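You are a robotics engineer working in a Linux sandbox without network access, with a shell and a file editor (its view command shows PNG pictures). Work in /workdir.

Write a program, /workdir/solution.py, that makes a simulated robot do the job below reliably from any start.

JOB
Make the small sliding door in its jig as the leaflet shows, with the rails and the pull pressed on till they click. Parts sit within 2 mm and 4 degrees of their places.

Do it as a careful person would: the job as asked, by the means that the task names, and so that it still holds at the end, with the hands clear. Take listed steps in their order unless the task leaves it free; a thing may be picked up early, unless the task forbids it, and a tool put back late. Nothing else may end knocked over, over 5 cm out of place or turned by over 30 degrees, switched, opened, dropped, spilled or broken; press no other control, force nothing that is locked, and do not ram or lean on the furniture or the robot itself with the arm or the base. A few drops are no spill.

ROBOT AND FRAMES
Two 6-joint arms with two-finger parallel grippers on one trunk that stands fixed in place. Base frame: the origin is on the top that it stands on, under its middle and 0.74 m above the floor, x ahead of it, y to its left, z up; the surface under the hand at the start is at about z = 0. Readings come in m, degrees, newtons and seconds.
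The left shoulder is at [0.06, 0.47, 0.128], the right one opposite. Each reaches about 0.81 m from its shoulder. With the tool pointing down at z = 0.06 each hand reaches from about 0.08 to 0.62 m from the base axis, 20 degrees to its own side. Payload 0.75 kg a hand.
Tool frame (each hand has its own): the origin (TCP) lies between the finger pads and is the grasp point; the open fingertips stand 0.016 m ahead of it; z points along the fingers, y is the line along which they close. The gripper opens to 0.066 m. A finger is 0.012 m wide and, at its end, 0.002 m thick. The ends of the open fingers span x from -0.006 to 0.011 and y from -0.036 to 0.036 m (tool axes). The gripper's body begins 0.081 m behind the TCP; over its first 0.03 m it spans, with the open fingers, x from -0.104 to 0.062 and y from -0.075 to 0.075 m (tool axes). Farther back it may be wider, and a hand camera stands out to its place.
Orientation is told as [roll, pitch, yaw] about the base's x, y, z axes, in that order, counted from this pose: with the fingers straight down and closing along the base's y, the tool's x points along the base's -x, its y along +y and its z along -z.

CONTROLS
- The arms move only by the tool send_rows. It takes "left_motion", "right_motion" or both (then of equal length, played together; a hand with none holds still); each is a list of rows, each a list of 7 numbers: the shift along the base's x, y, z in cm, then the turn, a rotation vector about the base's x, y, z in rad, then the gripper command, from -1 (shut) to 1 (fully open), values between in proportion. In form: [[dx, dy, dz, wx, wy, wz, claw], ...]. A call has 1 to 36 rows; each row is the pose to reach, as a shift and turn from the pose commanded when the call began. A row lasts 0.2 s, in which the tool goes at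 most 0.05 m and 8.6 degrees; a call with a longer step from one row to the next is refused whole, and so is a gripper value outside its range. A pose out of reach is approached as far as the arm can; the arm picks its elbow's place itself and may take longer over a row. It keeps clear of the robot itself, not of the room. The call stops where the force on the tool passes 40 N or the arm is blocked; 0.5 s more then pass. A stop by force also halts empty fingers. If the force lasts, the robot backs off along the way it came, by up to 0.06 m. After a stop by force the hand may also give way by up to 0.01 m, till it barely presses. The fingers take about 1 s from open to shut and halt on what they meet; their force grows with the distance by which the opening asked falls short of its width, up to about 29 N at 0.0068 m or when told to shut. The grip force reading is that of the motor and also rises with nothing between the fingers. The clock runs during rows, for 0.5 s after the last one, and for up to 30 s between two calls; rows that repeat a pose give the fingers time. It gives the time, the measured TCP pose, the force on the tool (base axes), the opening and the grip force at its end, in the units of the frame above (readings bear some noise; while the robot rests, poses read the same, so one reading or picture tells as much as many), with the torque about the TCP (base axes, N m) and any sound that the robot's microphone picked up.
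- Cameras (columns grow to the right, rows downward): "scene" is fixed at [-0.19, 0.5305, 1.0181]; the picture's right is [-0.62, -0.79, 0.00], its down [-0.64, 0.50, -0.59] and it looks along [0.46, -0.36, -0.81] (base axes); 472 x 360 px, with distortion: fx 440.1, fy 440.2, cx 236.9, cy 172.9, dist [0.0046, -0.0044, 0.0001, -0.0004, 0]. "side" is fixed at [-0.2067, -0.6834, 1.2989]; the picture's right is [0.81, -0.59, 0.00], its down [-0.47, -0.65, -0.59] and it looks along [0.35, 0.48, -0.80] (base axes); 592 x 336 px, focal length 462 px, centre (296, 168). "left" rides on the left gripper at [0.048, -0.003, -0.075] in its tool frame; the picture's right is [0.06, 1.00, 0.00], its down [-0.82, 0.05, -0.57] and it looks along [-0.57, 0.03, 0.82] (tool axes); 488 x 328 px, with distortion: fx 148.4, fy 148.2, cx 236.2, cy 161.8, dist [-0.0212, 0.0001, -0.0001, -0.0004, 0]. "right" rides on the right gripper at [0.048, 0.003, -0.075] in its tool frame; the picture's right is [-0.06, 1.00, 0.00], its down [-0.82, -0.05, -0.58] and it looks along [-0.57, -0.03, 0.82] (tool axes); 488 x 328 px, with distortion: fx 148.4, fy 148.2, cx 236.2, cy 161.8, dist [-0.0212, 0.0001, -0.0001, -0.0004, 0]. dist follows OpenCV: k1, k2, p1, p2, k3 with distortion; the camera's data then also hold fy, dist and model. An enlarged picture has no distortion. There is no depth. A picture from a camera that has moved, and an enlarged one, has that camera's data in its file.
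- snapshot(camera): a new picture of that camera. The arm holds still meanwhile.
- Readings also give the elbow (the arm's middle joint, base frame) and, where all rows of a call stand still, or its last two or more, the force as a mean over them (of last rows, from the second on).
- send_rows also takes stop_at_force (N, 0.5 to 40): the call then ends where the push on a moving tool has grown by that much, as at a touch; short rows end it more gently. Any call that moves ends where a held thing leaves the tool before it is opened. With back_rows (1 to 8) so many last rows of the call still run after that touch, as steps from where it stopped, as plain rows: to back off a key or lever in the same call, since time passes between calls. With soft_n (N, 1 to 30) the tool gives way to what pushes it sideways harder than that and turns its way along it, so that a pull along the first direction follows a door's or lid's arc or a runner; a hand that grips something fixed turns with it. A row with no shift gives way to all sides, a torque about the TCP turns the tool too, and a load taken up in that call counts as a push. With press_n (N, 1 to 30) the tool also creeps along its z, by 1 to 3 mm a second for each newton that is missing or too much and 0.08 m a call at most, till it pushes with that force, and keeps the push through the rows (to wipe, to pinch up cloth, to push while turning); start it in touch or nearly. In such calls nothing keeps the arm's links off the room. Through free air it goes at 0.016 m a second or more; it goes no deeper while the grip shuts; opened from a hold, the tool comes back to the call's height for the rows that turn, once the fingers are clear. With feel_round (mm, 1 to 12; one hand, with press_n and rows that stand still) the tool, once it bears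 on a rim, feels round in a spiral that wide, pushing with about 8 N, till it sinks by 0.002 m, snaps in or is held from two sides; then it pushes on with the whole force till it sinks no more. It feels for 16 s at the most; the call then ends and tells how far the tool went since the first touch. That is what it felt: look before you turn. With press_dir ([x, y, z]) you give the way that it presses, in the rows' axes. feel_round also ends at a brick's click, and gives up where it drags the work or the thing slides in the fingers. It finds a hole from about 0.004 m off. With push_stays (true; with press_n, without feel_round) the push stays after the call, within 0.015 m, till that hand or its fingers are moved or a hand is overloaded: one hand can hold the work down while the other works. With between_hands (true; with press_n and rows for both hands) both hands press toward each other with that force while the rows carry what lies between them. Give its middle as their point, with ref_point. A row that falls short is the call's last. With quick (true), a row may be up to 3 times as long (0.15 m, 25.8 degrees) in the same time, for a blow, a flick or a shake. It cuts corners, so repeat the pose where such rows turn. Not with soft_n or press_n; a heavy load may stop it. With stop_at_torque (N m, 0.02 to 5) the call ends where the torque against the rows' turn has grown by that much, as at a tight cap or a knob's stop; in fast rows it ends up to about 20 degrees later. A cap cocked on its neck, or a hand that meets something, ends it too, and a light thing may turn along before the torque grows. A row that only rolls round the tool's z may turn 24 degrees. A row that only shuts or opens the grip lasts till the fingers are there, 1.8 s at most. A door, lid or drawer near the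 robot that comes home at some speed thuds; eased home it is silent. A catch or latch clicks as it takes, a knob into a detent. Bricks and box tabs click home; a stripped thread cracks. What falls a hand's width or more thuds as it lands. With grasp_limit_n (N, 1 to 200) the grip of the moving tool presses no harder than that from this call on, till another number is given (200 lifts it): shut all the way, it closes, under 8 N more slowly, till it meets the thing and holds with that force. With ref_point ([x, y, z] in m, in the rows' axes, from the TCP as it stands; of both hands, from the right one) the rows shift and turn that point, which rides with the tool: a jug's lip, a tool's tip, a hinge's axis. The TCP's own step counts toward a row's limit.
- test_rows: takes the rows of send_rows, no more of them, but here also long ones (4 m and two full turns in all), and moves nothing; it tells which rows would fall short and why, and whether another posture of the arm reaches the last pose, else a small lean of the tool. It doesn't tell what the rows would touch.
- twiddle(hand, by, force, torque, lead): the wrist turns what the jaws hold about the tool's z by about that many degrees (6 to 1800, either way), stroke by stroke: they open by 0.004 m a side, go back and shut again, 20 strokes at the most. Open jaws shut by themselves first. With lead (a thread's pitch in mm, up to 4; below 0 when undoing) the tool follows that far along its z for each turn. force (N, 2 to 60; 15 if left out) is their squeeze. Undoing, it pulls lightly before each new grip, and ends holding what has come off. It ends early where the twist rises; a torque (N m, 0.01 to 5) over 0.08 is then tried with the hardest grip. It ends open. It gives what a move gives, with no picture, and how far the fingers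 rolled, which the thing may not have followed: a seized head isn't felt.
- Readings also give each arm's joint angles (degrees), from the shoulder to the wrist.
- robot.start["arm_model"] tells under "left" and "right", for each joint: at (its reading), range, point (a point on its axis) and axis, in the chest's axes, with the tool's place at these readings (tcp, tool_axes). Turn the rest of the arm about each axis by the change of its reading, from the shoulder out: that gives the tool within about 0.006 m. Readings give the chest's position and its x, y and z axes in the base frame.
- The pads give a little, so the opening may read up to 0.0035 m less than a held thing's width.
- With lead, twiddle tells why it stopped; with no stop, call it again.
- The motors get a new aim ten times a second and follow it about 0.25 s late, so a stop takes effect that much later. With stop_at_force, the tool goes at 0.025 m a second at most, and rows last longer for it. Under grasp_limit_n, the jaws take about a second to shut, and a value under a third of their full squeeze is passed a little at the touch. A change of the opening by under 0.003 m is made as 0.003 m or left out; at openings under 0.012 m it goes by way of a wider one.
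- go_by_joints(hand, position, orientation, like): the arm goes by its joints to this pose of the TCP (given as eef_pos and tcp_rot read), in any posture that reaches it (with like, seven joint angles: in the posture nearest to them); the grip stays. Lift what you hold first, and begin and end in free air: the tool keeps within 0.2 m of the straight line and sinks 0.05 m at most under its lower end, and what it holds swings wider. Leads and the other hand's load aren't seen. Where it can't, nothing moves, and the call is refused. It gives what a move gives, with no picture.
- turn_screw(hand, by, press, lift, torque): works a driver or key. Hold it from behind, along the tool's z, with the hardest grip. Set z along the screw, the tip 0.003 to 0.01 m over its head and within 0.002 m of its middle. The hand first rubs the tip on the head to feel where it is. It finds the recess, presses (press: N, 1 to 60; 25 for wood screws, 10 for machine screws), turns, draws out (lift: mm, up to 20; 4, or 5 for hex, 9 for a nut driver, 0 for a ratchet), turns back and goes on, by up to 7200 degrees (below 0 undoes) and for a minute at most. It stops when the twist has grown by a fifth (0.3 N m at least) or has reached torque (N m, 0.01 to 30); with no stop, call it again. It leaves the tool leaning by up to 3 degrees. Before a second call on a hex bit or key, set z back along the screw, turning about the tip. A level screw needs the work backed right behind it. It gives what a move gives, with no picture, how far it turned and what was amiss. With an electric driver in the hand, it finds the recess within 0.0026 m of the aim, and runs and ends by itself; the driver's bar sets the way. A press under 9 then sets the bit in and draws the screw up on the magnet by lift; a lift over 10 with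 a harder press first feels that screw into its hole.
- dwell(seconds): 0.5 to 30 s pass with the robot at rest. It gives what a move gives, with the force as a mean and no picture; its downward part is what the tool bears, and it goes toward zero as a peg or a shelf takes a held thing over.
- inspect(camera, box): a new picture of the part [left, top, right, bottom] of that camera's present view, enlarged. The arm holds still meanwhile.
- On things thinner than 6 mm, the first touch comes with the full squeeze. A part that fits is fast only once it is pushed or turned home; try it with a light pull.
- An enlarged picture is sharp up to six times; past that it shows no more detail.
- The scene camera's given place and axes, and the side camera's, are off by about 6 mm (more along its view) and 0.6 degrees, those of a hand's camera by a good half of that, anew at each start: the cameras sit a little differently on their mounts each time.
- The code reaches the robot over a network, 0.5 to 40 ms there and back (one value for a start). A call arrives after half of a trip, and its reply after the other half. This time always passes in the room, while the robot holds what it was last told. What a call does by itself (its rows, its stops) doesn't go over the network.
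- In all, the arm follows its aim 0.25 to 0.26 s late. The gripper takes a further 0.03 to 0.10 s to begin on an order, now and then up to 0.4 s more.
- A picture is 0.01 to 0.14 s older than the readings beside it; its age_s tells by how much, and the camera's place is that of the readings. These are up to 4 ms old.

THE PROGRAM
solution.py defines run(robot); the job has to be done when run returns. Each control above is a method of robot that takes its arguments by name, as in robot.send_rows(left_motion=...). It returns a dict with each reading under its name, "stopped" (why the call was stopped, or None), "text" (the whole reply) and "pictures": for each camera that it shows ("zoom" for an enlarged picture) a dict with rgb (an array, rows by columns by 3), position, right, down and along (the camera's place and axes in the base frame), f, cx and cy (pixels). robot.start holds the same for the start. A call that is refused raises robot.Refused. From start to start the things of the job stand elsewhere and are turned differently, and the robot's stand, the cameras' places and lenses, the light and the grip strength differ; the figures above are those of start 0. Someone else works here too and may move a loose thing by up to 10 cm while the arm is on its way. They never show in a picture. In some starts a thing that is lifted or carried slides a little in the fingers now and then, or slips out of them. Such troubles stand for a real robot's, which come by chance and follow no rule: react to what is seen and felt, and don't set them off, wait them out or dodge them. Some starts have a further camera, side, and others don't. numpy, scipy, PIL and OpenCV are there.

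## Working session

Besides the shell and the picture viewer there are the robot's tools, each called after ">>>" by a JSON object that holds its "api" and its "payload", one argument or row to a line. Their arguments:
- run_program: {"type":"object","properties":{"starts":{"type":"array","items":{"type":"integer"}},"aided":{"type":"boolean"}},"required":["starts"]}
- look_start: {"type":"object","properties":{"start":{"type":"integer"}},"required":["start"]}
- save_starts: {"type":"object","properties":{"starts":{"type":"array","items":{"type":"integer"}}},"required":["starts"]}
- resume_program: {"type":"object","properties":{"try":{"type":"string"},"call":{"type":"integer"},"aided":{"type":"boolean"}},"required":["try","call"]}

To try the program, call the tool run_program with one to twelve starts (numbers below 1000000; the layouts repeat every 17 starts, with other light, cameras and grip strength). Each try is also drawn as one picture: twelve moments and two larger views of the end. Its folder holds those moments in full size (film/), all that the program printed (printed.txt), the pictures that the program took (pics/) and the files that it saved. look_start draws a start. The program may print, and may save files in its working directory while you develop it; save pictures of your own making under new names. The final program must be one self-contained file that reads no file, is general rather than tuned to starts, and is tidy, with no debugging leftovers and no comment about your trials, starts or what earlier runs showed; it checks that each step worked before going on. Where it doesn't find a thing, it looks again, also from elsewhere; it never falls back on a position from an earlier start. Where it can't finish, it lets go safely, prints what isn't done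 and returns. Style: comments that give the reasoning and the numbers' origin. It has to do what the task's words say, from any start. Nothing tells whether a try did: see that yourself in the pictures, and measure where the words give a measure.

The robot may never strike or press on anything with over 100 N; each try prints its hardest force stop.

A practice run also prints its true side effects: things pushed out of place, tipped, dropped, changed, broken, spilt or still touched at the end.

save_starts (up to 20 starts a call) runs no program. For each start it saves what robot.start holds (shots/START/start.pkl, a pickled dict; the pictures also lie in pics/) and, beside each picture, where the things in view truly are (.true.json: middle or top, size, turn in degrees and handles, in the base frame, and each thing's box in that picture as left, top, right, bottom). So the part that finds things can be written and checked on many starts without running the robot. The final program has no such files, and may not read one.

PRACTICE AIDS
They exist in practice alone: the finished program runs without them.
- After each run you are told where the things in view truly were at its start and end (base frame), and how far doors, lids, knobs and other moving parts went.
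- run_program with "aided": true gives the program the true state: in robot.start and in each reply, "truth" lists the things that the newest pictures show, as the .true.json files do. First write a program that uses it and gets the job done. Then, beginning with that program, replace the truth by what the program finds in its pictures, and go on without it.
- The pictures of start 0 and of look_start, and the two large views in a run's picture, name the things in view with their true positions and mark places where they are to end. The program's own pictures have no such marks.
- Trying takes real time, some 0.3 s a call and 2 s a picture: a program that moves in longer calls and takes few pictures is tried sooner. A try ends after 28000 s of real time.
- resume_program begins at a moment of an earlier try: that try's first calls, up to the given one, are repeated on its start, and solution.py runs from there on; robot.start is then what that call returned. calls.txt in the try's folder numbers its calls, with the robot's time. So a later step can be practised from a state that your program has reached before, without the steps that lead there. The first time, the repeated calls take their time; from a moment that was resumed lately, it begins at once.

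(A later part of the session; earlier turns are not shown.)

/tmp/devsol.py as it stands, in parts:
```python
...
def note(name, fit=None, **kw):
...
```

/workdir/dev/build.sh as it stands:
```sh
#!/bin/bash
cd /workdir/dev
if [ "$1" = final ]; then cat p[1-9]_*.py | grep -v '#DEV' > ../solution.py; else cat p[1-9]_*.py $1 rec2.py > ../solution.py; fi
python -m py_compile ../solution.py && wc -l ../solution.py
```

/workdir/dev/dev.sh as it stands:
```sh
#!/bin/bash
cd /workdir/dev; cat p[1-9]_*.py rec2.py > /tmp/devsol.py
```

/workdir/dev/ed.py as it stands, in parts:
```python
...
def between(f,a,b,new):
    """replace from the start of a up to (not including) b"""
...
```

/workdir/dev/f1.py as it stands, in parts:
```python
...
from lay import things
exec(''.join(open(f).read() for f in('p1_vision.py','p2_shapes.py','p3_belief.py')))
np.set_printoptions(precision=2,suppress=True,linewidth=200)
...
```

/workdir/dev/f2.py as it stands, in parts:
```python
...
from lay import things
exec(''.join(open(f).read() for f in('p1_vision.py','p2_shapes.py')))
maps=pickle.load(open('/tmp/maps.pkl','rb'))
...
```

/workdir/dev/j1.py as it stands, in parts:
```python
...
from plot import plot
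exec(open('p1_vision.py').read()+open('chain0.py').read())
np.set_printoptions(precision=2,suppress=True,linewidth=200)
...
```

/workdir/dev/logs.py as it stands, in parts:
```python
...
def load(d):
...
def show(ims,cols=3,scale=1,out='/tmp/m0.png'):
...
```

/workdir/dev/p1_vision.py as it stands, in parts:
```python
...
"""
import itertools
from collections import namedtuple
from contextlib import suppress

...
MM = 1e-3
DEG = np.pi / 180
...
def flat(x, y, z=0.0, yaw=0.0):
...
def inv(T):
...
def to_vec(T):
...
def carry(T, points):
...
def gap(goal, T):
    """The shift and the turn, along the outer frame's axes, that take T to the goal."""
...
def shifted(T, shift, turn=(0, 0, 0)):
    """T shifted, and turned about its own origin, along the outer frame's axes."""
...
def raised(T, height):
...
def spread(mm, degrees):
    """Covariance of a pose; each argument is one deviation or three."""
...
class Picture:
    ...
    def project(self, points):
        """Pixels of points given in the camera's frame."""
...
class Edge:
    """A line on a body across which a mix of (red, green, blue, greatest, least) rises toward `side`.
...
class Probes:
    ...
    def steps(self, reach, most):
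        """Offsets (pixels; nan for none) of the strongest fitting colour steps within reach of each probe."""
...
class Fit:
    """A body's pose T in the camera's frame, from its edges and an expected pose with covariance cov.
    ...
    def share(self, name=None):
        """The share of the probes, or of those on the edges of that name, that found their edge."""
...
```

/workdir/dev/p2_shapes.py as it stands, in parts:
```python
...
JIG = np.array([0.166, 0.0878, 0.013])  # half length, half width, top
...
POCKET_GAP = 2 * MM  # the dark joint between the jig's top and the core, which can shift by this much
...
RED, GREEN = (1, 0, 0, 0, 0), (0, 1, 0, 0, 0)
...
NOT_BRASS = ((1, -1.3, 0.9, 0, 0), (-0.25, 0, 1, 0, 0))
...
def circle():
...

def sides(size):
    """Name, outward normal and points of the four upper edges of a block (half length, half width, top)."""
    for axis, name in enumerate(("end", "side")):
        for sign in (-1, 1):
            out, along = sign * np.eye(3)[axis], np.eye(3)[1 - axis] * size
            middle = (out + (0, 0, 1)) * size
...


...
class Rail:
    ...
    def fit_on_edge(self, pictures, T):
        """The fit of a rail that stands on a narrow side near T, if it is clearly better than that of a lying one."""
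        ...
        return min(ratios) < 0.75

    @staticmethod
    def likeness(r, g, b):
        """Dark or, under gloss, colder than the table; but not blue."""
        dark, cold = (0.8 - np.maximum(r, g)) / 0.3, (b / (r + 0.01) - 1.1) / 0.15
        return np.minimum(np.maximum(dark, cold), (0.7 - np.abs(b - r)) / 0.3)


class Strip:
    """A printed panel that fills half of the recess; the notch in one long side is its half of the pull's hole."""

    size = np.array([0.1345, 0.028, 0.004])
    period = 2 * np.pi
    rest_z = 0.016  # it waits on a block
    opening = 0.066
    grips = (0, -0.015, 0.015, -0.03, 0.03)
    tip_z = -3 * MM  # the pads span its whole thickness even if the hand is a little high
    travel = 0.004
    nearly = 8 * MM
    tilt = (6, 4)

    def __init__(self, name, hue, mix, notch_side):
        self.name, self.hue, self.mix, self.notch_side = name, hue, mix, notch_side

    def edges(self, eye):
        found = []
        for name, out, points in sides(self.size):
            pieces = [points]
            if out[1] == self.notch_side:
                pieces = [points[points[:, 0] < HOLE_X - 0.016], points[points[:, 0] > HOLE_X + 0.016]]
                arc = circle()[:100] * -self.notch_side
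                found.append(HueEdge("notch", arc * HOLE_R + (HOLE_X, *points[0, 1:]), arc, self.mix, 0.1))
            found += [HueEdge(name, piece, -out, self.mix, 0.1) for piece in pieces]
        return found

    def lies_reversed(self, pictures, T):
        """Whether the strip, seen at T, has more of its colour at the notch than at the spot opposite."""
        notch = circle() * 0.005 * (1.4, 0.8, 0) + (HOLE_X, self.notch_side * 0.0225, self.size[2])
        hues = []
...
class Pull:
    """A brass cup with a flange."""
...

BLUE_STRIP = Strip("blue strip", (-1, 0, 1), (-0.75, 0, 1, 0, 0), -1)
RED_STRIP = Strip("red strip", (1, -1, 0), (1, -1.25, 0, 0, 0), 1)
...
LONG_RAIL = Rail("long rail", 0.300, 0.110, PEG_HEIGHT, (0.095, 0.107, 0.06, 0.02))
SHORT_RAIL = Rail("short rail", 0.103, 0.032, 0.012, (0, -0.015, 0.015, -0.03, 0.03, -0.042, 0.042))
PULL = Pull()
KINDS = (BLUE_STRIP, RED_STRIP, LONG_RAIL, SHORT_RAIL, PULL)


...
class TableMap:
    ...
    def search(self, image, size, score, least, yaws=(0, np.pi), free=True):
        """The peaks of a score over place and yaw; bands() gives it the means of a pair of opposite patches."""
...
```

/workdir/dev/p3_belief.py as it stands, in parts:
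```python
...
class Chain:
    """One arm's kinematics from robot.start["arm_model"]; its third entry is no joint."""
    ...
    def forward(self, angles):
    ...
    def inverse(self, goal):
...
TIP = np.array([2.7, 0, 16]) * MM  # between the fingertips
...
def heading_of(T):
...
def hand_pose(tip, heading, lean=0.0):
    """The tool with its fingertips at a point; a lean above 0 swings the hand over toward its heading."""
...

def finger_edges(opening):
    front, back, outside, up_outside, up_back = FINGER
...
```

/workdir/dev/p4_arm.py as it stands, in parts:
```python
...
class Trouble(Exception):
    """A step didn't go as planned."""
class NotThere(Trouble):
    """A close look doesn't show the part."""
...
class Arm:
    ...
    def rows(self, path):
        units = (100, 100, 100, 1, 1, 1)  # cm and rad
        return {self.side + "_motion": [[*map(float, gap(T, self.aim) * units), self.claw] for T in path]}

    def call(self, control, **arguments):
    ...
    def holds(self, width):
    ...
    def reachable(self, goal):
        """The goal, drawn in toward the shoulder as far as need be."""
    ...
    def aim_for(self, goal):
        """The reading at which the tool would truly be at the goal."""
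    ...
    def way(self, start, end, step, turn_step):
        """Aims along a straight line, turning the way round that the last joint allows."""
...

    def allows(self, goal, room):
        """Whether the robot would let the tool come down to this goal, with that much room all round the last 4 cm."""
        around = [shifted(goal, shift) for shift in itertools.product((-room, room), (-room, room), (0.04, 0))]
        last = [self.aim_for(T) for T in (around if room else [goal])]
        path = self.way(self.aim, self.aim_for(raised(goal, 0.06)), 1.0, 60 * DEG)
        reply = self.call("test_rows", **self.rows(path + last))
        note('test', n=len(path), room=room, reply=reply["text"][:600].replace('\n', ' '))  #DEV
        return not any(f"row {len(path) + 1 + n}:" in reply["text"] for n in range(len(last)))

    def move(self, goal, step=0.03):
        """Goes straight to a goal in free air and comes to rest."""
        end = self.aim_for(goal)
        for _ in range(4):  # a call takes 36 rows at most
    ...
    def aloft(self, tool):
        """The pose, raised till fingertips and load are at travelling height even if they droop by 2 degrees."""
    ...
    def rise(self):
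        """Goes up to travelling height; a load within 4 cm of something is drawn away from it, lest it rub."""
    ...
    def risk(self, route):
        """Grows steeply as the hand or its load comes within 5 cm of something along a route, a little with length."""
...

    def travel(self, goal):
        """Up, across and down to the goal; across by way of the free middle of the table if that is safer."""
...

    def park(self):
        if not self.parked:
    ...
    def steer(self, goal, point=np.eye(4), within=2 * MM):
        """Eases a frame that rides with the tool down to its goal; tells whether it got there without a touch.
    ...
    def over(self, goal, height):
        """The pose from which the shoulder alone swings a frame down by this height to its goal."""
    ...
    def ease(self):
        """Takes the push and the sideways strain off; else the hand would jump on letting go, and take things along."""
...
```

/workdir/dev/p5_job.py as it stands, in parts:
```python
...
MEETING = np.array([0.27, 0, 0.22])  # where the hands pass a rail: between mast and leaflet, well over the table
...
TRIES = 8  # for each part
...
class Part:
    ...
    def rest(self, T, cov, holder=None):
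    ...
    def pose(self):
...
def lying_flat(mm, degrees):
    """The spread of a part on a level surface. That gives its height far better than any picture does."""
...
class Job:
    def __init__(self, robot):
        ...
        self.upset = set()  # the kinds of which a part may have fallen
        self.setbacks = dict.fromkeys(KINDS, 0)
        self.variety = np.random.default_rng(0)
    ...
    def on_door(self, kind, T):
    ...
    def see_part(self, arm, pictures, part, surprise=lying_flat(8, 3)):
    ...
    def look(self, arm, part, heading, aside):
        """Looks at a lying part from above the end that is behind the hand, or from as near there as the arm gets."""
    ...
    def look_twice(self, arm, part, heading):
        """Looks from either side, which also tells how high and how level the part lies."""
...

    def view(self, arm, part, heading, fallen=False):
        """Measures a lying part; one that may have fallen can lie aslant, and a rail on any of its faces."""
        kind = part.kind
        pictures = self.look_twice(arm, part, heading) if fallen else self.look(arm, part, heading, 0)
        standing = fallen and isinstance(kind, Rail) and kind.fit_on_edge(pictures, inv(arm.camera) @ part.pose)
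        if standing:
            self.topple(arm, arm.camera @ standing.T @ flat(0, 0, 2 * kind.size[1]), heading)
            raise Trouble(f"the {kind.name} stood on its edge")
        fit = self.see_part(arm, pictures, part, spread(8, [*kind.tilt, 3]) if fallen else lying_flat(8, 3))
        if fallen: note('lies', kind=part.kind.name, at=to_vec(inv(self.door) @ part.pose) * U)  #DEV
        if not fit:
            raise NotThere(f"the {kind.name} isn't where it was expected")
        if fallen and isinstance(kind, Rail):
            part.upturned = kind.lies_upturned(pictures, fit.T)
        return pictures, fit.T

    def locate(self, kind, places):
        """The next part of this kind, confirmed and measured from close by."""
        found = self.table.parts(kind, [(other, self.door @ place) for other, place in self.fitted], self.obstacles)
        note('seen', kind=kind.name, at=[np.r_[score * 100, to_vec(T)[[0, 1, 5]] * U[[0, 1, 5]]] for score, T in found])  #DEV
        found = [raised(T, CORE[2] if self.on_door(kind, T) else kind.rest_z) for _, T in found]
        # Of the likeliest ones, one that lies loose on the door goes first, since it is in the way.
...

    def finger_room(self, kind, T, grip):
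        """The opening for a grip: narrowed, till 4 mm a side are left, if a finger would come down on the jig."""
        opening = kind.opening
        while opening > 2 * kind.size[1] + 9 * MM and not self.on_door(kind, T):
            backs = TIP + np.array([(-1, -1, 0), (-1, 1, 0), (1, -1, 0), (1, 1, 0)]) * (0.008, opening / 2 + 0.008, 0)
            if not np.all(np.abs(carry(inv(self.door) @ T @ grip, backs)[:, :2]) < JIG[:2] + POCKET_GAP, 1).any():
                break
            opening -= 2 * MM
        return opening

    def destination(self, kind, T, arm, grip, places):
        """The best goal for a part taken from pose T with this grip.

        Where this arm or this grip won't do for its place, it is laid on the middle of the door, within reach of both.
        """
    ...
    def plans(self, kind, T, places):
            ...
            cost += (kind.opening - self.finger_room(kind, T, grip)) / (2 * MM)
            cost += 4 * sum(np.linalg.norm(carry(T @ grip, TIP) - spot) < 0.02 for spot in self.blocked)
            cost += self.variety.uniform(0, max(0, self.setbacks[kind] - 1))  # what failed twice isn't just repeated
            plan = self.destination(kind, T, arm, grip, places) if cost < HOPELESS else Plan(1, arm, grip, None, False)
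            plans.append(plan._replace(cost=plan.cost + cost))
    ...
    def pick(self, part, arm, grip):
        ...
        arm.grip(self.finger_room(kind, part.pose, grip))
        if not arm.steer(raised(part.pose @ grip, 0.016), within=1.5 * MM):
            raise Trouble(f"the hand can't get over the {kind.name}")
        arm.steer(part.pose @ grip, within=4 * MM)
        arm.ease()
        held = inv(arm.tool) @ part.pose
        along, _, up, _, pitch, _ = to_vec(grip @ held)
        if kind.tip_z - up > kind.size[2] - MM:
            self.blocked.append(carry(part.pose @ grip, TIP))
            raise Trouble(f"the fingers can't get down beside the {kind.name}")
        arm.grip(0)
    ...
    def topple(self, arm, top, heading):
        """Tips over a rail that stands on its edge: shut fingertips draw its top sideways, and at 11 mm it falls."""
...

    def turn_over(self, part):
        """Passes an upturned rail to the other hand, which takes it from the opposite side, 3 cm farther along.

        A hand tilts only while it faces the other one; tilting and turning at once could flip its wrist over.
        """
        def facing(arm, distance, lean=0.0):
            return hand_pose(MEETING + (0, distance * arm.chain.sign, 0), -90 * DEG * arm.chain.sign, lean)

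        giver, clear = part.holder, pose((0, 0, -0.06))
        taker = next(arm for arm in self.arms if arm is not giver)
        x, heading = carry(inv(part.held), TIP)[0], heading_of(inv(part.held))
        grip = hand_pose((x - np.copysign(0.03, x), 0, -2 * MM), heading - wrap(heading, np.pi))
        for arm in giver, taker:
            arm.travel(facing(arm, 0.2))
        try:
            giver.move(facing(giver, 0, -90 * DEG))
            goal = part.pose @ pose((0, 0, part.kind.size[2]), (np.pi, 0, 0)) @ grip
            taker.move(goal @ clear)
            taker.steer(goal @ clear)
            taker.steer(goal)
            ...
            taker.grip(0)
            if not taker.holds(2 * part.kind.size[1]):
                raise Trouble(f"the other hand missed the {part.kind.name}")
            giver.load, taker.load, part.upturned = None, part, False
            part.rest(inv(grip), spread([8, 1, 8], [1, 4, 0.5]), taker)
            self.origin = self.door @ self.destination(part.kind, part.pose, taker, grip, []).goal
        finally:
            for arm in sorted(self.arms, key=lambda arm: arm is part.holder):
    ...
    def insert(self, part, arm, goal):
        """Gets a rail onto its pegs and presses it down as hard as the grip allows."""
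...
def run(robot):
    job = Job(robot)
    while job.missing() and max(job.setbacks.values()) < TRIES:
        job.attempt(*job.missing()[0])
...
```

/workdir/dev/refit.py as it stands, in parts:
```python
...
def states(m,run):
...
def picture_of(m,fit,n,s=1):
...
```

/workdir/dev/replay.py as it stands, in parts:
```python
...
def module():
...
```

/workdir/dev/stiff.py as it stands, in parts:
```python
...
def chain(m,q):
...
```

```bash
cd /workdir/dev; cat refit.py | head -40; cat pres.py; cat mkresume.py; cat > cup.py <<'E'
import re,glob,numpy as np,collections
H=collections.defaultdict(list)
for f in sorted(glob.glob('/workdir/runs/0[23]*/log.txt')):
    up=False;L=open(f).read().split('\n')
    for i,l in enumerate(L):
        if 'pull slipped' in l and ('030_start122' in f or '030_start125' in f): up=True
        m=re.search(r'cup:(\d+)/(\d+) side:(\d+)/(\d+)',l)
        if m:
            a,b,c,d=map(int,m.groups());k='fallen' if ' lies ' in L[i+1] else 'held' if ' held ' in L[i+1] else 'look'
            H[up,k].append((round(a/b,2),b,round(c/d,2),f.split('/')[3].replace('start',''),l.split()[1]))
for k,v in H.items():
    v.sort();print(k,len(v),np.percentile([x[0] for x in v],[0,5,25,50,95,100]),v[-3:] if k[0] else v[:4])
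E
python3 cup.py
```

```text
"""python refit.py [kind-filter] RUNS... : refits recorded states with the present code"""
import sys,collections
from replay import *
def states(m,run):
    L=load('/workdir/runs/'+run.replace('_','_start'));P=[None]+[list(r['pictures'].values())[0] for n,k,r in L if n in('snapshot','inspect')]
    class R: start=L[0][2];Refused=Exception
    j=m.Job(R);K={k.name:k for k in m.KINDS}
    for n,k,r in L:
        if n!='note:state': continue
        arm=[a for a in j.arms if a.side==k['side']][0];vars(arm.now).update(k['now']);j.anchor=k['anchor'];j.fitted=[(K[a],T) for a,T in k['fitted']]
        part=None
        if k['part']: part=m.Part(j.belief,K[k['part'][0]],k['part'][1],np.eye(6));part.holder=arm if k['part'][2] else None
        j.belief.mean,j.belief.cov=dict(k['mean']),k['cov'].copy()
        if 'door' in k['mean']: j.belief.mean={('jig' if a=='door' else a):v for a,v in k['mean'].items()};j.belief.renew('core',m.spread([.8,.8,0],[0,0,.25]))
        def pics():
            ps=[m.Picture(P[i]) for i in range(k['pic']-k['n']+1,k['pic']+1)]
            for p in ps: m.blank_fingers(p,m.inv(arm.tool)@arm.camera,arm.now.opening)
            for p,s in zip(ps,k.get('since',[])): p.since=s
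            return ps
        label=(f"door{len(j.fitted)}" if k['name']=='see_door' else k['part'][0].split()[0]+('-held' if k['part'][2] else ''))
        yield label,k,j,arm,part,pics
def picture_of(m,fit,n,s=1):
    p=fit.probes;im=cv2.resize(p.pictures[n].rgb.astype(np.uint8),None,fx=s,fy=s,interpolation=cv2.INTER_CUBIC);uv=p.each(m.Picture.project,m.carry(fit.T,p.points))
    for q,h in zip(uv[p.source==n],fit.hit[p.source==n]): cv2.circle(im,tuple((((q+.5)*s-.5)*16).astype(int).tolist()),18,(0,255,0) if h else (255,0,255),-1,cv2.LINE_AA,4)
    return im
if __name__=='__main__':
    import re
    m=module();got={};m.note=lambda name,fit=None,**kw:(kw.get('what')=='jig_at')==('JIG' in os.environ) and got.update(fit=fit,**kw)
    S=collections.defaultdict(list);worst=[]
    for run in sys.argv[2:]:
        for label,k,j,arm,part,pics in states(m,run):
            if not re.search(sys.argv[1],label): continue
            getattr(j,k['name'])(arm,pics(),part,*k.get('more',[m.spread([4,.3,4],[1,5,.3])]*(k['name']=='see_part' and bool(part.holder))));f=got['fit'];S[label].append((round(f.share(),2),run,k['pic']))
            if hasattr(f,'probes') and f.share()>0.05:
                n=max(np.unique(f.probes.source),key=lambda n:(~f.hit[f.probes.source==n]).sum());im=picture_of(m,f,n);im=cv2.resize(im,(520,350),interpolation=cv2.INTER_AREA)
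                cv2.putText(im,f'{run} p{k["pic"]} {label} {f.share():.2f}',(5,340),0,.5,(255,255,0),1,cv2.LINE_AA)
                worst=[w for w in worst if w[2]!=(run,label) or w[0]<f.share()]
                if all(w[2]!=(run,label) for w in worst): worst=sorted(worst+[(f.share(),im,(run,label))],key=lambda w:w[0])[:6]
    for l,v in sorted(S.items()):
        s=np.array([x[0] for x in v]);print(l,len(v),'median %.2f p10 %.2f'%(np.median(s),np.percentile(s,10)),*[f'{a}:{b}:p{c}' for a,b,c in sorted(v)[:4]])
from refit import *
import warnings;warnings.simplefilter('ignore')
m=module();m.note=lambda *a,**k:None;S=collections.defaultdict(list)
for d in sorted(sum((glob.glob(f'/workdir/runs/{r}*') for r in sys.argv[1:]),[])):
    run=os.path.basename(d).replace('_start','_');V=[]
    for label,k,j,arm,part,pics in states(m,run):
        if not(label.startswith('door') and k['n']==1 and arm.tool[2,3]>.18): V=[];continue
        V.append((pics()[0],arm.camera))
        if len(V)==12:
            t=m.TableMap(V);V=[]
            for kind,places in m.STEPS:
                for place in places: S[kind.name,any(np.linalg.norm((place-p)[:3,3])<1e-3 for _,p in j.fitted)].append((round(float(t.likeness(kind,j.door@place)),2),run,k['pic']))
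for (n,on),v in sorted(S.items()):
    v.sort(reverse=not on);print(n,on,len(v),'median',np.median([x[0] for x in v]),*[f'{a}:{b}p{c}' for a,b,c in v[:4]])
"""python mkresume.py RUN CALL exp.py : builds solution.py = job code + state before CALL + experiment(job, robot)"""
import sys,pickle,base64,zlib,subprocess,numpy as np
run,call,exp=sys.argv[1],int(sys.argv[2]),sys.argv[3]
f=open('/workdir/runs/'+run.replace('_','_start')+'/log.pkl','rb');c=-1;claw={'left':1.,'right':1.}
while c<call:
    n,k,r=pickle.load(f)
    if n=='note:state': state=k
    if n.startswith('note'): continue
    c+=1
    if n=='start': start=r
    if n=='send_rows':
        for s in claw:
            if s+'_motion' in k: claw[s]=k[s+'_motion'][-1][6]
for p in start['pictures'].values(): p['rgb']=np.zeros((2,2,3),np.uint8)
state={k:v for k,v in state.items() if k!='now'}
blob=base64.b64encode(zlib.compress(pickle.dumps((start,state,claw)))).decode()
open('/tmp/resume_part.py','w').write(f'''
import base64 as _b, zlib as _z, pickle as _p, types as _t
def run(robot):
    start, k, claw = _p.loads(_z.decompress(_b.b64decode("{blob}")))
    now = robot.start; robot.start = start
    job = Job(robot); K = {{q.name: q for q in KINDS}}
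    job.anchor = k['anchor']; job.fitted = [(K[a], T) for a, T in k['fitted']]
    part = k['part'] and Part(job.belief, K[k['part'][0]], k['part'][1], np.eye(6))
    job.belief.mean, job.belief.cov = dict(k['mean']), k['cov'].copy()
    for arm in job.arms:
        arm.now = Posture(arm.side, arm.chain, now); arm.aim = arm.now.read; arm.claw = claw[arm.side]
        arm.parked = arm.side != k['side']
        if not arm.parked:
            active = arm
            if part and k['part'][2]: part.holder, arm.load = arm, part
    experiment(job, active, part, robot)
'''+open(exp).read())
subprocess.run(['bash','build.sh','/tmp/resume_part.py'])
(False, 'look') 318 [0. 1. 1. 1. 1. 1.] [(0.0, 10, 0.0, '029_118', 'p150'), (0.0, 11, 0.0, '020_57', 'p150'), (0.0, 11, 0.0, '021_67', 'p223'), (0.0, 11, 0.0, '028_88', 'p142')]
(False, 'fallen') 6 [0.94  0.955 1.    1.    1.    1.   ] [(0.94, 18, 0.92, '021_67', 'p241'), (1.0, 16, 0.96, '028_88', 'p160'), (1.0, 17, 0.95, '029_118', 'p168'), (1.0, 17, 0.98, '020_57', 'p168')]
(False, 'held') 200 [0.31   0.4985 0.71   0.85   1.     1.    ] [(0.31, 16, 0.82, '021_80', 'p134'), (0.31, 16, 0.92, '021_78', 'p161'), (0.36, 14, 0.65, '029_102', 'p175'), (0.43, 14, 0.86, '020_65', 'p174')]
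(True, 'fallen') 21 [0.   0.   0.   0.06 0.21 0.24] [(0.15, 13, 0.54, '030_122', 'p253'), (0.21, 19, 0.21, '030_125', 'p359'), (0.24, 17, 0.32, '030_125', 'p213')]
(True, 'look') 25 [0.   0.   0.   0.08 0.22 0.22] [(0.22, 9, 0.75, '030_125', 'p343'), (0.22, 9, 0.76, '030_125', 'p271'), (0.22, 9, 0.81, '030_122', 'p314')]
(True, 'held') 17 [0.   0.   0.   0.   0.07 0.07] [(0.0, 15, 1.0, '030_125', 'p352'), (0.07, 15, 0.77, '030_125', 'p240'), (0.07, 15, 0.91, '030_125', 'p243')]
```

```bash
cd /workdir/dev; cat ed.py; python3 - <<'E'
from ed import *
s=open('p2_shapes.py').read()
if 'class UpturnedPull' not in s:
    a=s.index('    def edges(self, eye):\n        out = circle()'); b=s.index('BLUE_STRIP = Strip(')
    s=s[:a]+'''    @staticmethod
    def flange(eye, height):
        """The outline of the flange, whose rim begins at this height and is 1.8 mm thick."""
        out = circle()
        rim = out * Pull.size + (0, 0, height)
        rim[np.sum((eye - rim) * out, 1) < 0, 2] += 1.8 * MM
        return [Edge("side", rim[i:i + 50], out[i:i + 50], NOT_BRASS, 0.08, 0.3 * MM) for i in range(0, 200, 50)]

    def edges(self, eye):
        far = far_half(eye)  # here the cup shows its dark wall
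        return self.flange(eye, self.boss) + [Edge("cup", far * self.cup_r + (0, 0, self.cup_z), far, RED, 0.1)]

    def lies_upturned(self, pictures, T):
        """Whether the pull, seen near T, shows more of its plug than of its cup."""
        cup, plug = (Fit(pictures, lambda eye: (kind.edges(eye), {}), T, spread(11, 12)).share(name)
                     for kind, name in ((PULL, "cup"), (UPTURNED_PULL, "plug")))
        note('face', cup=cup, plug=plug)  #DEV
        return cup < min(plug, 0.6)

    @staticmethod
    def likeness(r, g, b):
        return np.minimum((g - b) / (g + 0.15) / 0.35, (g / (r + 0.02) - 0.55) / 0.15)


class UpturnedPull(Pull):
    """The pull as it mostly lands when it falls: on its flange. It is then taken by its plug."""

    size = np.array([0.012, 0.012, 0.0145])
    opening = 0.036  # so that the fingertips can't get down beside the flange
    tip_z = 5.5 * MM

    def edges(self, eye):
        near, foot = -far_half(eye), self.size[2] - self.boss  # here the plug shows its dark side
        return self.flange(eye, foot - 1.8 * MM) + [Edge("plug", near * self.size + (0, 0, foot), near, RED, 0.06)]


'''+s[b:]
    s=s.replace('''def sides(size):''','''def far_half(eye):
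    """The half of the unit circle that lies away from the eye."""
    return carry(flat(0, 0, 0, np.arctan2(eye[0], -eye[1])), circle()[:100])


def sides(size):''')
    s=s.replace("PULL = Pull()\n","PULL, UPTURNED_PULL = Pull(), UpturnedPull()\n")
    open('p2_shapes.py','w').write(s)
E
bash dev.sh; cat > face.py <<'E'
from refit import *
m=module();m.note=lambda *a,**k:None
def cases(runs):
    for run in runs:
        for label,k,j,arm,part,pics in states(m,run):
            if label.startswith('pull'):
                up=(run=='030_122' and k['pic']>189) or (run=='030_125' and k['pic']>156)
                yield run,k['pic'],k['n'],label,up,pics(),m.inv(arm.camera)@part.pose
if __name__=='__main__':
    C=[c for c in cases(['030_122','030_125']) if c[4] and c[2]==6]
    for r in (.011,.0115,.012,.0125,.013):
        m.UpturnedPull.size=np.array([r,r,.0145])
        F=[m.Fit(c[5],lambda e:(m.UPTURNED_PULL.edges(e),{}),c[6],m.spread(11,12)) for c in C]
        print(r,[int(100*f.share('plug')) for f in F],np.mean([f.share('side') for f in F]).round(2),np.mean([f.miss[f.hit&(f.names=='plug')].mean() for f in F if f.share('plug')>.3]).round(2))
E
OMP_NUM_THREADS=1 python3 face.py 2>&1 | cut -c1-200
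```

```text
def sub(f,a,b,n=1):
    s=open(f).read(); assert a in s,(f,a); open(f,'w').write(s.replace(a,b) if n==0 else s.replace(a,b,n))
def between(f,a,b,new):
    """replace from the start of a up to (not including) b"""
    s=open(f).read(); i=s.index(a); j=s.index(b,i+1) if b else len(s); open(f,'w').write(s[:i]+new+s[j:])
0.011 [68, 37, 44, 66, 61, 63, 15, 66, 70, 58, 42, 57, 16, 33, 61, 44, 52, 68, 72, 17, 68] 0.68 0.33
0.0115 [87, 47, 68, 89, 83, 78, 53, 94, 77, 88, 52, 63, 85, 36, 77, 44, 77, 89, 100, 5, 94] 0.69 0.04
0.012 [72, 50, 70, 100, 94, 95, 35, 100, 89, 42, 68, 80, 10, 36, 100, 36, 77, 100, 100, 78, 100] 0.63 -0.16
0.0125 [77, 44, 50, 100, 100, 66, 5, 85, 78, 42, 52, 42, 80, 50, 90, 30, 70, 42, 66, 31, 76] 0.61 -0.1
0.013 [5, 45, 27, 66, 80, 40, 22, 65, 70, 21, 52, 59, 15, 38, 66, 52, 52, 57, 71, 28, 68] 0.63 0.08
```

```bash
cd /workdir/dev; cat > face2.py <<'E'
from face import *
m.UpturnedPull.size=np.array([.0118,.0118,.0145]);ims=[]
for c in cases(['030_122','030_125']):
    if c[4] and c[2]==6:
        f=m.Fit(c[5],lambda e:(m.UPTURNED_PULL.edges(e),{}),c[6],m.spread(11,12))
        print(c[0],c[1],round(f.share('plug'),2),round(f.share('side'),2),np.round(m.to_vec(m.inv(c[6])@f.T)*[1e3,1e3,1e3,57,57,57]).astype(int))
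        if f.share('side')<.65:
            for n in (0,3):
                im=picture_of(m,f,n,1.5);u,v=(c[5][n].project(f.T[:3,3])*1.5).astype(int);im=np.pad(im,((130,130),(130,130),(0,0)))[v:v+260,u:u+260].copy();cv2.putText(im,str(c[1]),(5,20),0,.6,(255,255,0),1);ims.append(im)
show(ims[:18],6)
E
OMP_NUM_THREADS=1 python3 face2.py 2>&1 | cut -c1-200
```

```text
030_122 207 0.83 1.0 [-4 -1  1  0  1 -1]
030_122 234 0.5 0.79 [-3 -1  0 -3  1 -1]
030_122 253 0.47 0.48 [ 13  -6  13  -8 -11   0]
030_122 271 1.0 0.81 [ 2  3  0 -1  0  0]
030_122 292 0.89 0.82 [-2  2  0  0 -3  0]
030_122 311 0.95 0.77 [ -6 -18   9   2   0   0]
030_122 330 0.15 0.34 [  6 -25  17   0   1   0]
030_122 348 0.95 0.72 [ 1 -1  0 -2 -1  0]
030_122 372 0.83 0.56 [ 0  2  0  0 -2  1]
030_122 390 0.44 0.53 [ 1 -1 -3  1 10  0]
030_125 174 0.63 0.93 [-4  1  1 -1  2  0]
030_125 193 0.75 0.68 [ 3  3  8  0 -1 -1]
030_125 213 0.95 0.75 [-14  23   9   3   1   1]
030_125 231 0.37 0.78 [ 2 -1  2  4  3  0]
030_125 250 1.0 0.43 [14  5  9 -2 -6  0]
030_125 268 0.32 0.82 [ 4  0  1  4 -1  0]
030_125 298 0.39 0.48 [-2  3 -3 -3  6  0]
030_125 316 1.0 0.77 [0 3 0 3 2 0]
030_125 340 1.0 0.8 [2 4 0 2 2 0]
030_125 359 0.19 0.31 [ -2 -12  13  -4  17   0]
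030_125 377 1.0 0.77 [ 2  3  1  0 -1  0]
```

View /tmp/m0.png

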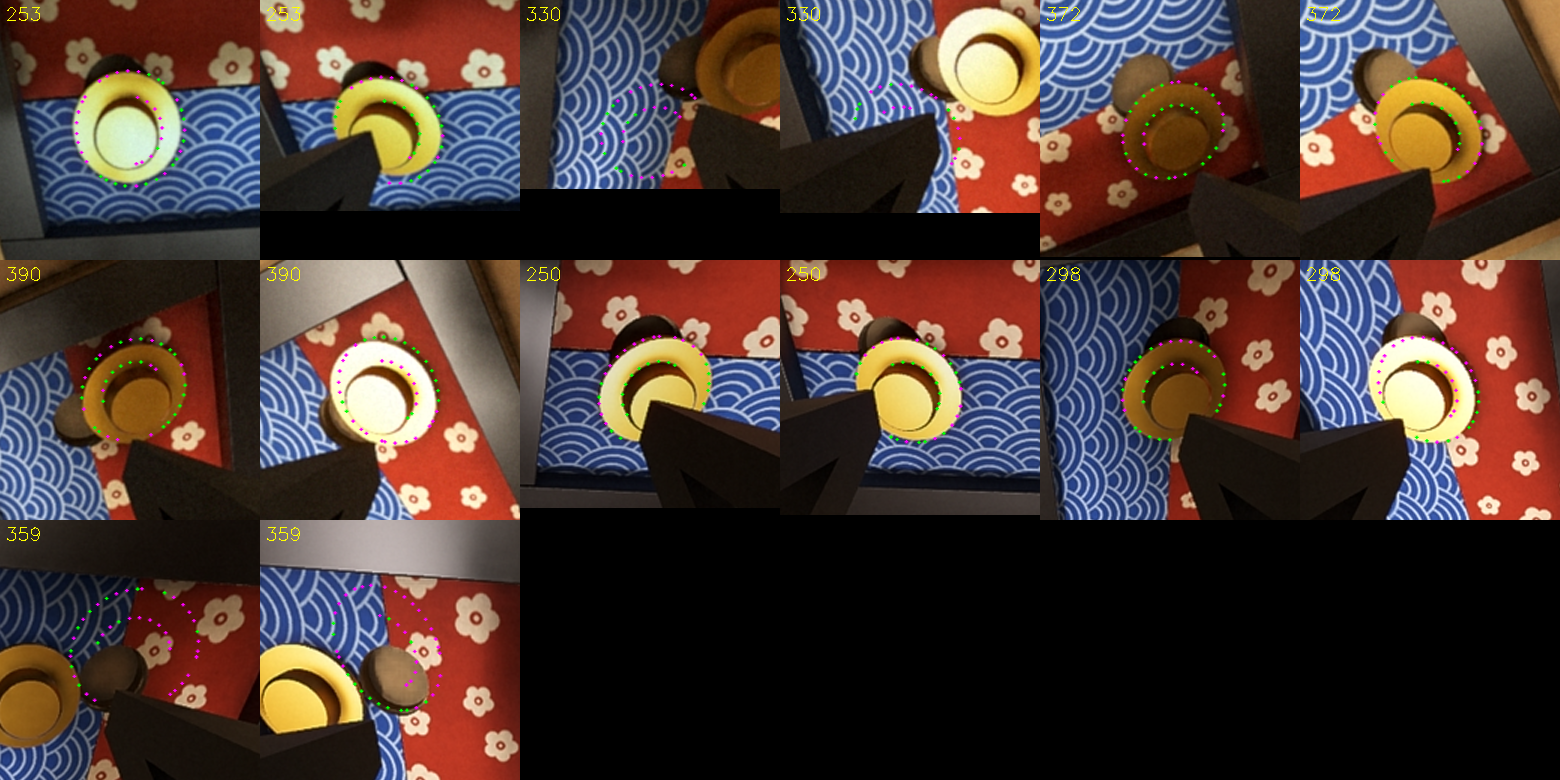

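```bash
cd /workdir/dev; python3 - <<'E'
from ed import *
def once(f,a,b):
    s=open(f).read()
    if b in s: return
    assert a in s,(f,a); open(f,'w').write(s.replace(a,b,1))
once('p1_vision.py','import itertools\n','import itertools\nimport re\n')
once('p2_shapes.py','np.array([0.012, 0.012, 0.0145])','np.array([0.0118, 0.0118, 0.0145])')
f='p4_arm.py'
once(f,'''        units = (100, 100, 100, 1, 1, 1)  # cm and rad
        return {self.side + "_motion": [[*map(float, gap(T, self.aim) * units), self.claw] for T in path]}
''','''        steps = [gap(T, self.aim) * (100, 100, 100, 1, 1, 1) for T in path]  # cm and rad
        for before, step in zip(steps, steps[1:]):
            if np.linalg.norm(step[3:] - before[3:]) > np.pi:  # past half a turn, the vector has to keep growing
                step[3:] *= 1 - 2 * np.pi / np.linalg.norm(step[3:])
        return {self.side + "_motion": [[*map(float, step), self.claw] for step in steps]}
''')
between(f,'    def allows(self','    def move(self','''    def allows(self, goal, room):
        """Whether the robot would let the tool come down to this goal, with that much room all round the last 4 cm."""
        aims = [self.aim] + [self.aim_for(T) for T in self.route(goal)]
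        path = [T for start, end in zip(aims, aims[1:]) for T in self.way(start, end, 1.0, 60 * DEG)]
        around = [shifted(goal, shift) for shift in itertools.product((-room, room), (-room, room), (0.04, 0))]
        reply = self.call("test_rows", **self.rows(path + [self.aim_for(T) for T in around]))
        note('test', n=len(path), room=room, reply=reply["text"][:600].replace('\\n', ' '))  #DEV
        last_short = re.search(r"short: row (?:\\d+, )*(\\d+)", reply["text"])
        return not last_short or int(last_short[1]) <= len(path)

''')
if 'def route(' not in open(f).read():
  between(f,'    def travel(self','    def park(self','''    def route(self, goal):
        """The stops on the way to over the goal; it leads through the free middle of the table if that is safer."""
        start, end = self.aloft(self.tool), self.reachable(self.aloft(goal))
        routes = [[start, end]]
        if self.risk(routes[0]) > 1:
            for x, y in itertools.product((0.22, 0.29, 0.36), (0.05, 0.15, 0.25, 0.35, 0.45)):
                via = np.array([x, y * self.chain.sign, max(start[2, 3], end[2, 3])])
                unturned, turned = (shifted(T, via - T[:3, 3]) for T in (start, end))
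                routes += [[start, *middle, end] for middle in ([unturned], [turned], [unturned, turned])]
        return min(routes, key=self.risk)[1:]

    def travel(self, goal):
        """Up, across and down to the goal."""
        self.rise()
        for stop in self.route(goal):
            self.move(stop)
        if goal[2, 3] < stop[2, 3]:
            self.move(goal, step=0.01)

''')
f='p5_job.py'
between(f,'    def view(self','    def locate(self','''    def view(self, arm, part, heading, fallen=False):
        """Measures a lying part; one that may have fallen can lie aslant or upside down, and a rail on its edge."""
        kind = part.kind
        pictures = self.look_twice(arm, part, heading) if fallen else self.look(arm, part, heading, 0)
        expected = inv(arm.camera) @ part.pose
        standing = fallen and isinstance(kind, Rail) and kind.fit_on_edge(pictures, expected)
        if standing:
            self.topple(arm, arm.camera @ standing.T @ flat(0, 0, 2 * kind.size[1]), heading)
            raise Trouble(f"the {kind.name} stood on its edge")
        if fallen and isinstance(kind, Pull):
            part.upturned = kind.lies_upturned(pictures, expected)
            part.kind = UPTURNED_PULL if part.upturned else PULL
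        fit = self.see_part(arm, pictures, part, spread(8, [*kind.tilt, 3]) if fallen else lying_flat(8, 3))
        if fallen: note('lies', kind=part.kind.name, at=to_vec(inv(self.door) @ part.pose) * U)  #DEV
        if not fit:
            raise NotThere(f"the {kind.name} isn't where it was expected")
        if fallen and isinstance(kind, Rail):
            part.upturned = kind.lies_upturned(pictures, fit.T)
        return pictures, fit.T

''')
between(f,'    def finger_room(self','    def destination(self','''    def finger_room(self, kind, T, grip):
        """The opening for a grip: narrowed, till 4 mm a side are left, if a finger would land on the jig or a rail."""
        rails = [(other.size, place) for other, place in self.fitted if isinstance(other, Rail)]
        blocks = [(size[:2] + POCKET_GAP, inv(self.door @ place) @ T @ grip)
                  for size, place in (rails if self.on_door(kind, T) else [(JIG, np.eye(4))])]
        opening = kind.opening
        while opening > 2 * kind.size[1] + 9 * MM:
            backs = TIP + np.array([(-1, -1, 0), (-1, 1, 0), (1, -1, 0), (1, 1, 0)]) * (0.008, opening / 2 + 0.008, 0)
            if not any(np.all(np.abs(carry(tool, backs)[:, :2]) < half, 1).any() for half, tool in blocks):
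                break
            opening -= 2 * MM
        return opening

''')
once(f,'''            cost += 4 * sum(np.linalg.norm(carry(T @ grip, TIP) - spot) < 0.02 for spot in self.blocked)
''','''            tips = fingertips(T @ grip, kind.opening)
            cost += 2 * sum(np.linalg.norm(tips - spot, axis=1).min() < 0.02 for spot in self.blocked)
''')
once(f,'''        if not arm.steer(raised(part.pose @ grip, 0.016), within=1.5 * MM):
            raise Trouble(f"the hand can't get over the {kind.name}")
        arm.steer(part.pose @ grip, within=4 * MM)
        arm.ease()
''','''        over = arm.steer(raised(part.pose @ grip, 0.016), within=1.5 * MM)
        if over:
            arm.steer(part.pose @ grip, within=4 * MM)
        arm.ease()
''')
once(f,'''        if kind.tip_z - up > kind.size[2] - MM:
            self.blocked.append(carry(part.pose @ grip, TIP))
''','''        if not over or kind.tip_z - up > kind.size[2] - MM:
            self.blocked.extend(fingertips(part.pose @ grip, kind.opening))
''')
once(f,'self.setbacks = dict.fromkeys(KINDS, 0)','self.setbacks = Counter()')
once(f,'max(job.setbacks.values()) < TRIES','max(job.setbacks.values(), default=0) < TRIES')
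once(f,'''            cost += self.variety.uniform(0, max(0, self.setbacks[kind] - 1))  # what failed twice isn't just repeated
''','''            cost += self.variety.uniform(1, max([1, *self.setbacks.values()])) - 1  # what failed twice isn't repeated
''')
once('p1_vision.py','from collections import namedtuple','from collections import Counter, namedtuple')
once('p2_shapes.py','KINDS = (BLUE_STRIP, RED_STRIP, LONG_RAIL, SHORT_RAIL, PULL)\n','KINDS = (BLUE_STRIP, RED_STRIP, LONG_RAIL, SHORT_RAIL, PULL)  #DEV\n')
once('p3_belief.py','def finger_edges(opening):','''def fingertips(tool, opening):
    return carry(tool, TIP + np.outer((-0.5, 0.5), (0, opening, 0)))


def finger_edges(opening):''')
between(f,'    def turn_over(self','        for arm in giver, taker:','''    def turn_over(self, part):
        """Passes an upturned part to the other hand, which takes it from the opposite side.

        A hand tilts only while it faces the other one; tilting and turning at once could flip its wrist over.
        """
        def facing(arm, distance, lean=0.0):
            return hand_pose(MEETING + (0, distance * arm.chain.sign, 0), -90 * DEG * arm.chain.sign, lean)

        giver, clear = part.holder, pose((0, 0, -0.06))
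        taker = next(arm for arm in self.arms if arm is not giver)
        x, heading = carry(inv(part.held), TIP)[0], heading_of(inv(part.held))
        # The taker's fingers keep clear of the giver's: 3 cm farther along a rail, or 70 degrees farther round the pull.
        if isinstance(part.kind, Rail):
            kind, tip, roll = part.kind, (x - np.copysign(0.03, x), 0, -2 * MM), 0
        else:
            kind, tip, roll = PULL, (0, 0, 3 * MM), 70 * DEG * taker.chain.sign
        grip, unrolled = hand_pose(tip, roll - heading), flat(0, 0, 0, roll)
''')
once(f,'''            taker.move(goal @ clear)
''','''            taker.move(goal @ clear @ unrolled)
            taker.move(goal @ clear)
''')
once(f,'''            if not taker.holds(2 * part.kind.size[1]):
                raise Trouble(f"the other hand missed the {part.kind.name}")
            giver.load, taker.load, part.upturned = None, part, False
            part.rest(inv(grip), spread([8, 1, 8], [1, 4, 0.5]), taker)
            self.origin = self.door @ self.destination(part.kind, part.pose, taker, grip, []).goal
''','''            if not taker.holds(2 * kind.size[1]):
                raise Trouble(f"the other hand missed the {kind.name}")
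            giver.load, taker.load, part.kind, part.upturned = None, part, kind, False
            part.rest(inv(grip), spread([8, 1, 8], [1, 4, 0.5]), taker)
            self.origin = self.door @ self.destination(kind, part.pose, taker, grip, []).goal
''')
E
bash dev.sh; sed -n '/def turn_over/,/def lower/p' p5_job.py; cat > /tmp/ik.py <<'E'
import sys;sys.path.insert(0,'/workdir/dev')
from refit import *
m=module();import pickle
f=open('/workdir/runs/030_start125/log.pkl','rb');st=pickle.load(f)[2]
for side in('left','right'):
    c=m.Chain(st['arm_model'][side],st['chest position']);print(st['arm_model'][side]['range'])
    T=m.hand_pose(m.MEETING,-90*m.DEG*c.sign,-90*m.DEG)
    for r in(-70,0,70):
        G=T@m.flat(0,0,0,-r*m.DEG*c.sign);a=c.inverse(G);print(side,'roll',r,np.round(a/m.DEG),np.round(m.gap(G,c.forward(a)),3),round(c.roll(G)/m.DEG))
E
python3 /tmp/ik.py
```

```text
    def turn_over(self, part):
        """Passes an upturned part to the other hand, which takes it from the opposite side.

        A hand tilts only while it faces the other one; tilting and turning at once could flip its wrist over.
        """
        def facing(arm, distance, lean=0.0):
            return hand_pose(MEETING + (0, distance * arm.chain.sign, 0), -90 * DEG * arm.chain.sign, lean)

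        giver, clear = part.holder, pose((0, 0, -0.06))
        taker = next(arm for arm in self.arms if arm is not giver)
        x, heading = carry(inv(part.held), TIP)[0], heading_of(inv(part.held))
        # The taker's fingers keep clear of the giver's: 3 cm farther along a rail, or 70 degrees farther round the pull.
        if isinstance(part.kind, Rail):
            kind, tip, roll = part.kind, (x - np.copysign(0.03, x), 0, -2 * MM), 0
        else:
            kind, tip, roll = PULL, (0, 0, 3 * MM), 70 * DEG * taker.chain.sign
        grip, unrolled = hand_pose(tip, roll - heading), flat(0, 0, 0, roll)
        for arm in giver, taker:
            arm.travel(facing(arm, 0.2))
        try:
            giver.move(facing(giver, 0, -90 * DEG))
            goal = part.pose @ pose((0, 0, part.kind.size[2]), (np.pi, 0, 0)) @ grip
            taker.move(goal @ clear @ unrolled)
            taker.move(goal @ clear)
            taker.steer(goal @ clear)
            taker.steer(goal)
            note('meet', miss=gap(goal, taker.tool) * U, j=taker.now.angles / DEG, g=giver.now.angles / DEG); taker.picture()  #DEV
            taker.grip(0)
            if not taker.holds(2 * kind.size[1]):
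                raise Trouble(f"the other hand missed the {kind.name}")
            giver.load, taker.load, part.kind, part.upturned = None, part, kind, False
            part.rest(inv(grip), spread([8, 1, 8], [1, 4, 0.5]), taker)
            self.origin = self.door @ self.destination(kind, part.pose, taker, grip, []).goal
        finally:
            for arm in sorted(self.arms, key=lambda arm: arm is part.holder):
                if not arm.load:
                    arm.grip(FULL_OPENING)
                    arm.move(arm.tool @ clear, step=0.01)
                arm.move(facing(arm, 0.2 if arm.load else 0.3))
        self.use(taker)
        taker.travel(raised(self.origin, 1.5 * HOVER) @ grip)
        self.sight(taker, part)

    def lower(self, part, arm, touch):
[[-175.0, 175.0], [-104.0, 70.0], [0.0, 0.0], [2.0, 178.0], [-175.0, 175.0], [-105.0, 126.0], [-175.0, 175.0]]
left roll -70 [  50.0    8.0  122.0  128.0   54.0 -213.0] [ 0.0  0.0  0.0  0.0  0.0 -0.0] -40
left roll 0 [  50.0    8.0  122.0  128.0   54.0 -143.0] [-0.0  0.0 -0.0  0.0 -0.0 -0.0] -40
left roll 70 [ 50.0   8.0 122.0 128.0  54.0 -73.0] [ 0.0 -0.0  0.0  0.0  0.0  0.0] -40
[[-175.0, 175.0], [-104.0, 70.0], [0.0, 0.0], [2.0, 178.0], [-175.0, 175.0], [-105.0, 126.0], [-175.0, 175.0]]
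right roll -70 [  50.0    8.0  122.0  128.0   54.0 -213.0] [ 0.0 -0.0  0.0 -0.0  0.0  0.0] 40
right roll 0 [  50.0    8.0  122.0  128.0   54.0 -143.0] [-0.0 -0.0 -0.0 -0.0 -0.0  0.0] 40
right roll 70 [ 50.0   8.0 122.0 128.0  54.0 -73.0] [ 0.0 -0.0 -0.0  0.0 -0.0  0.0] 40
```

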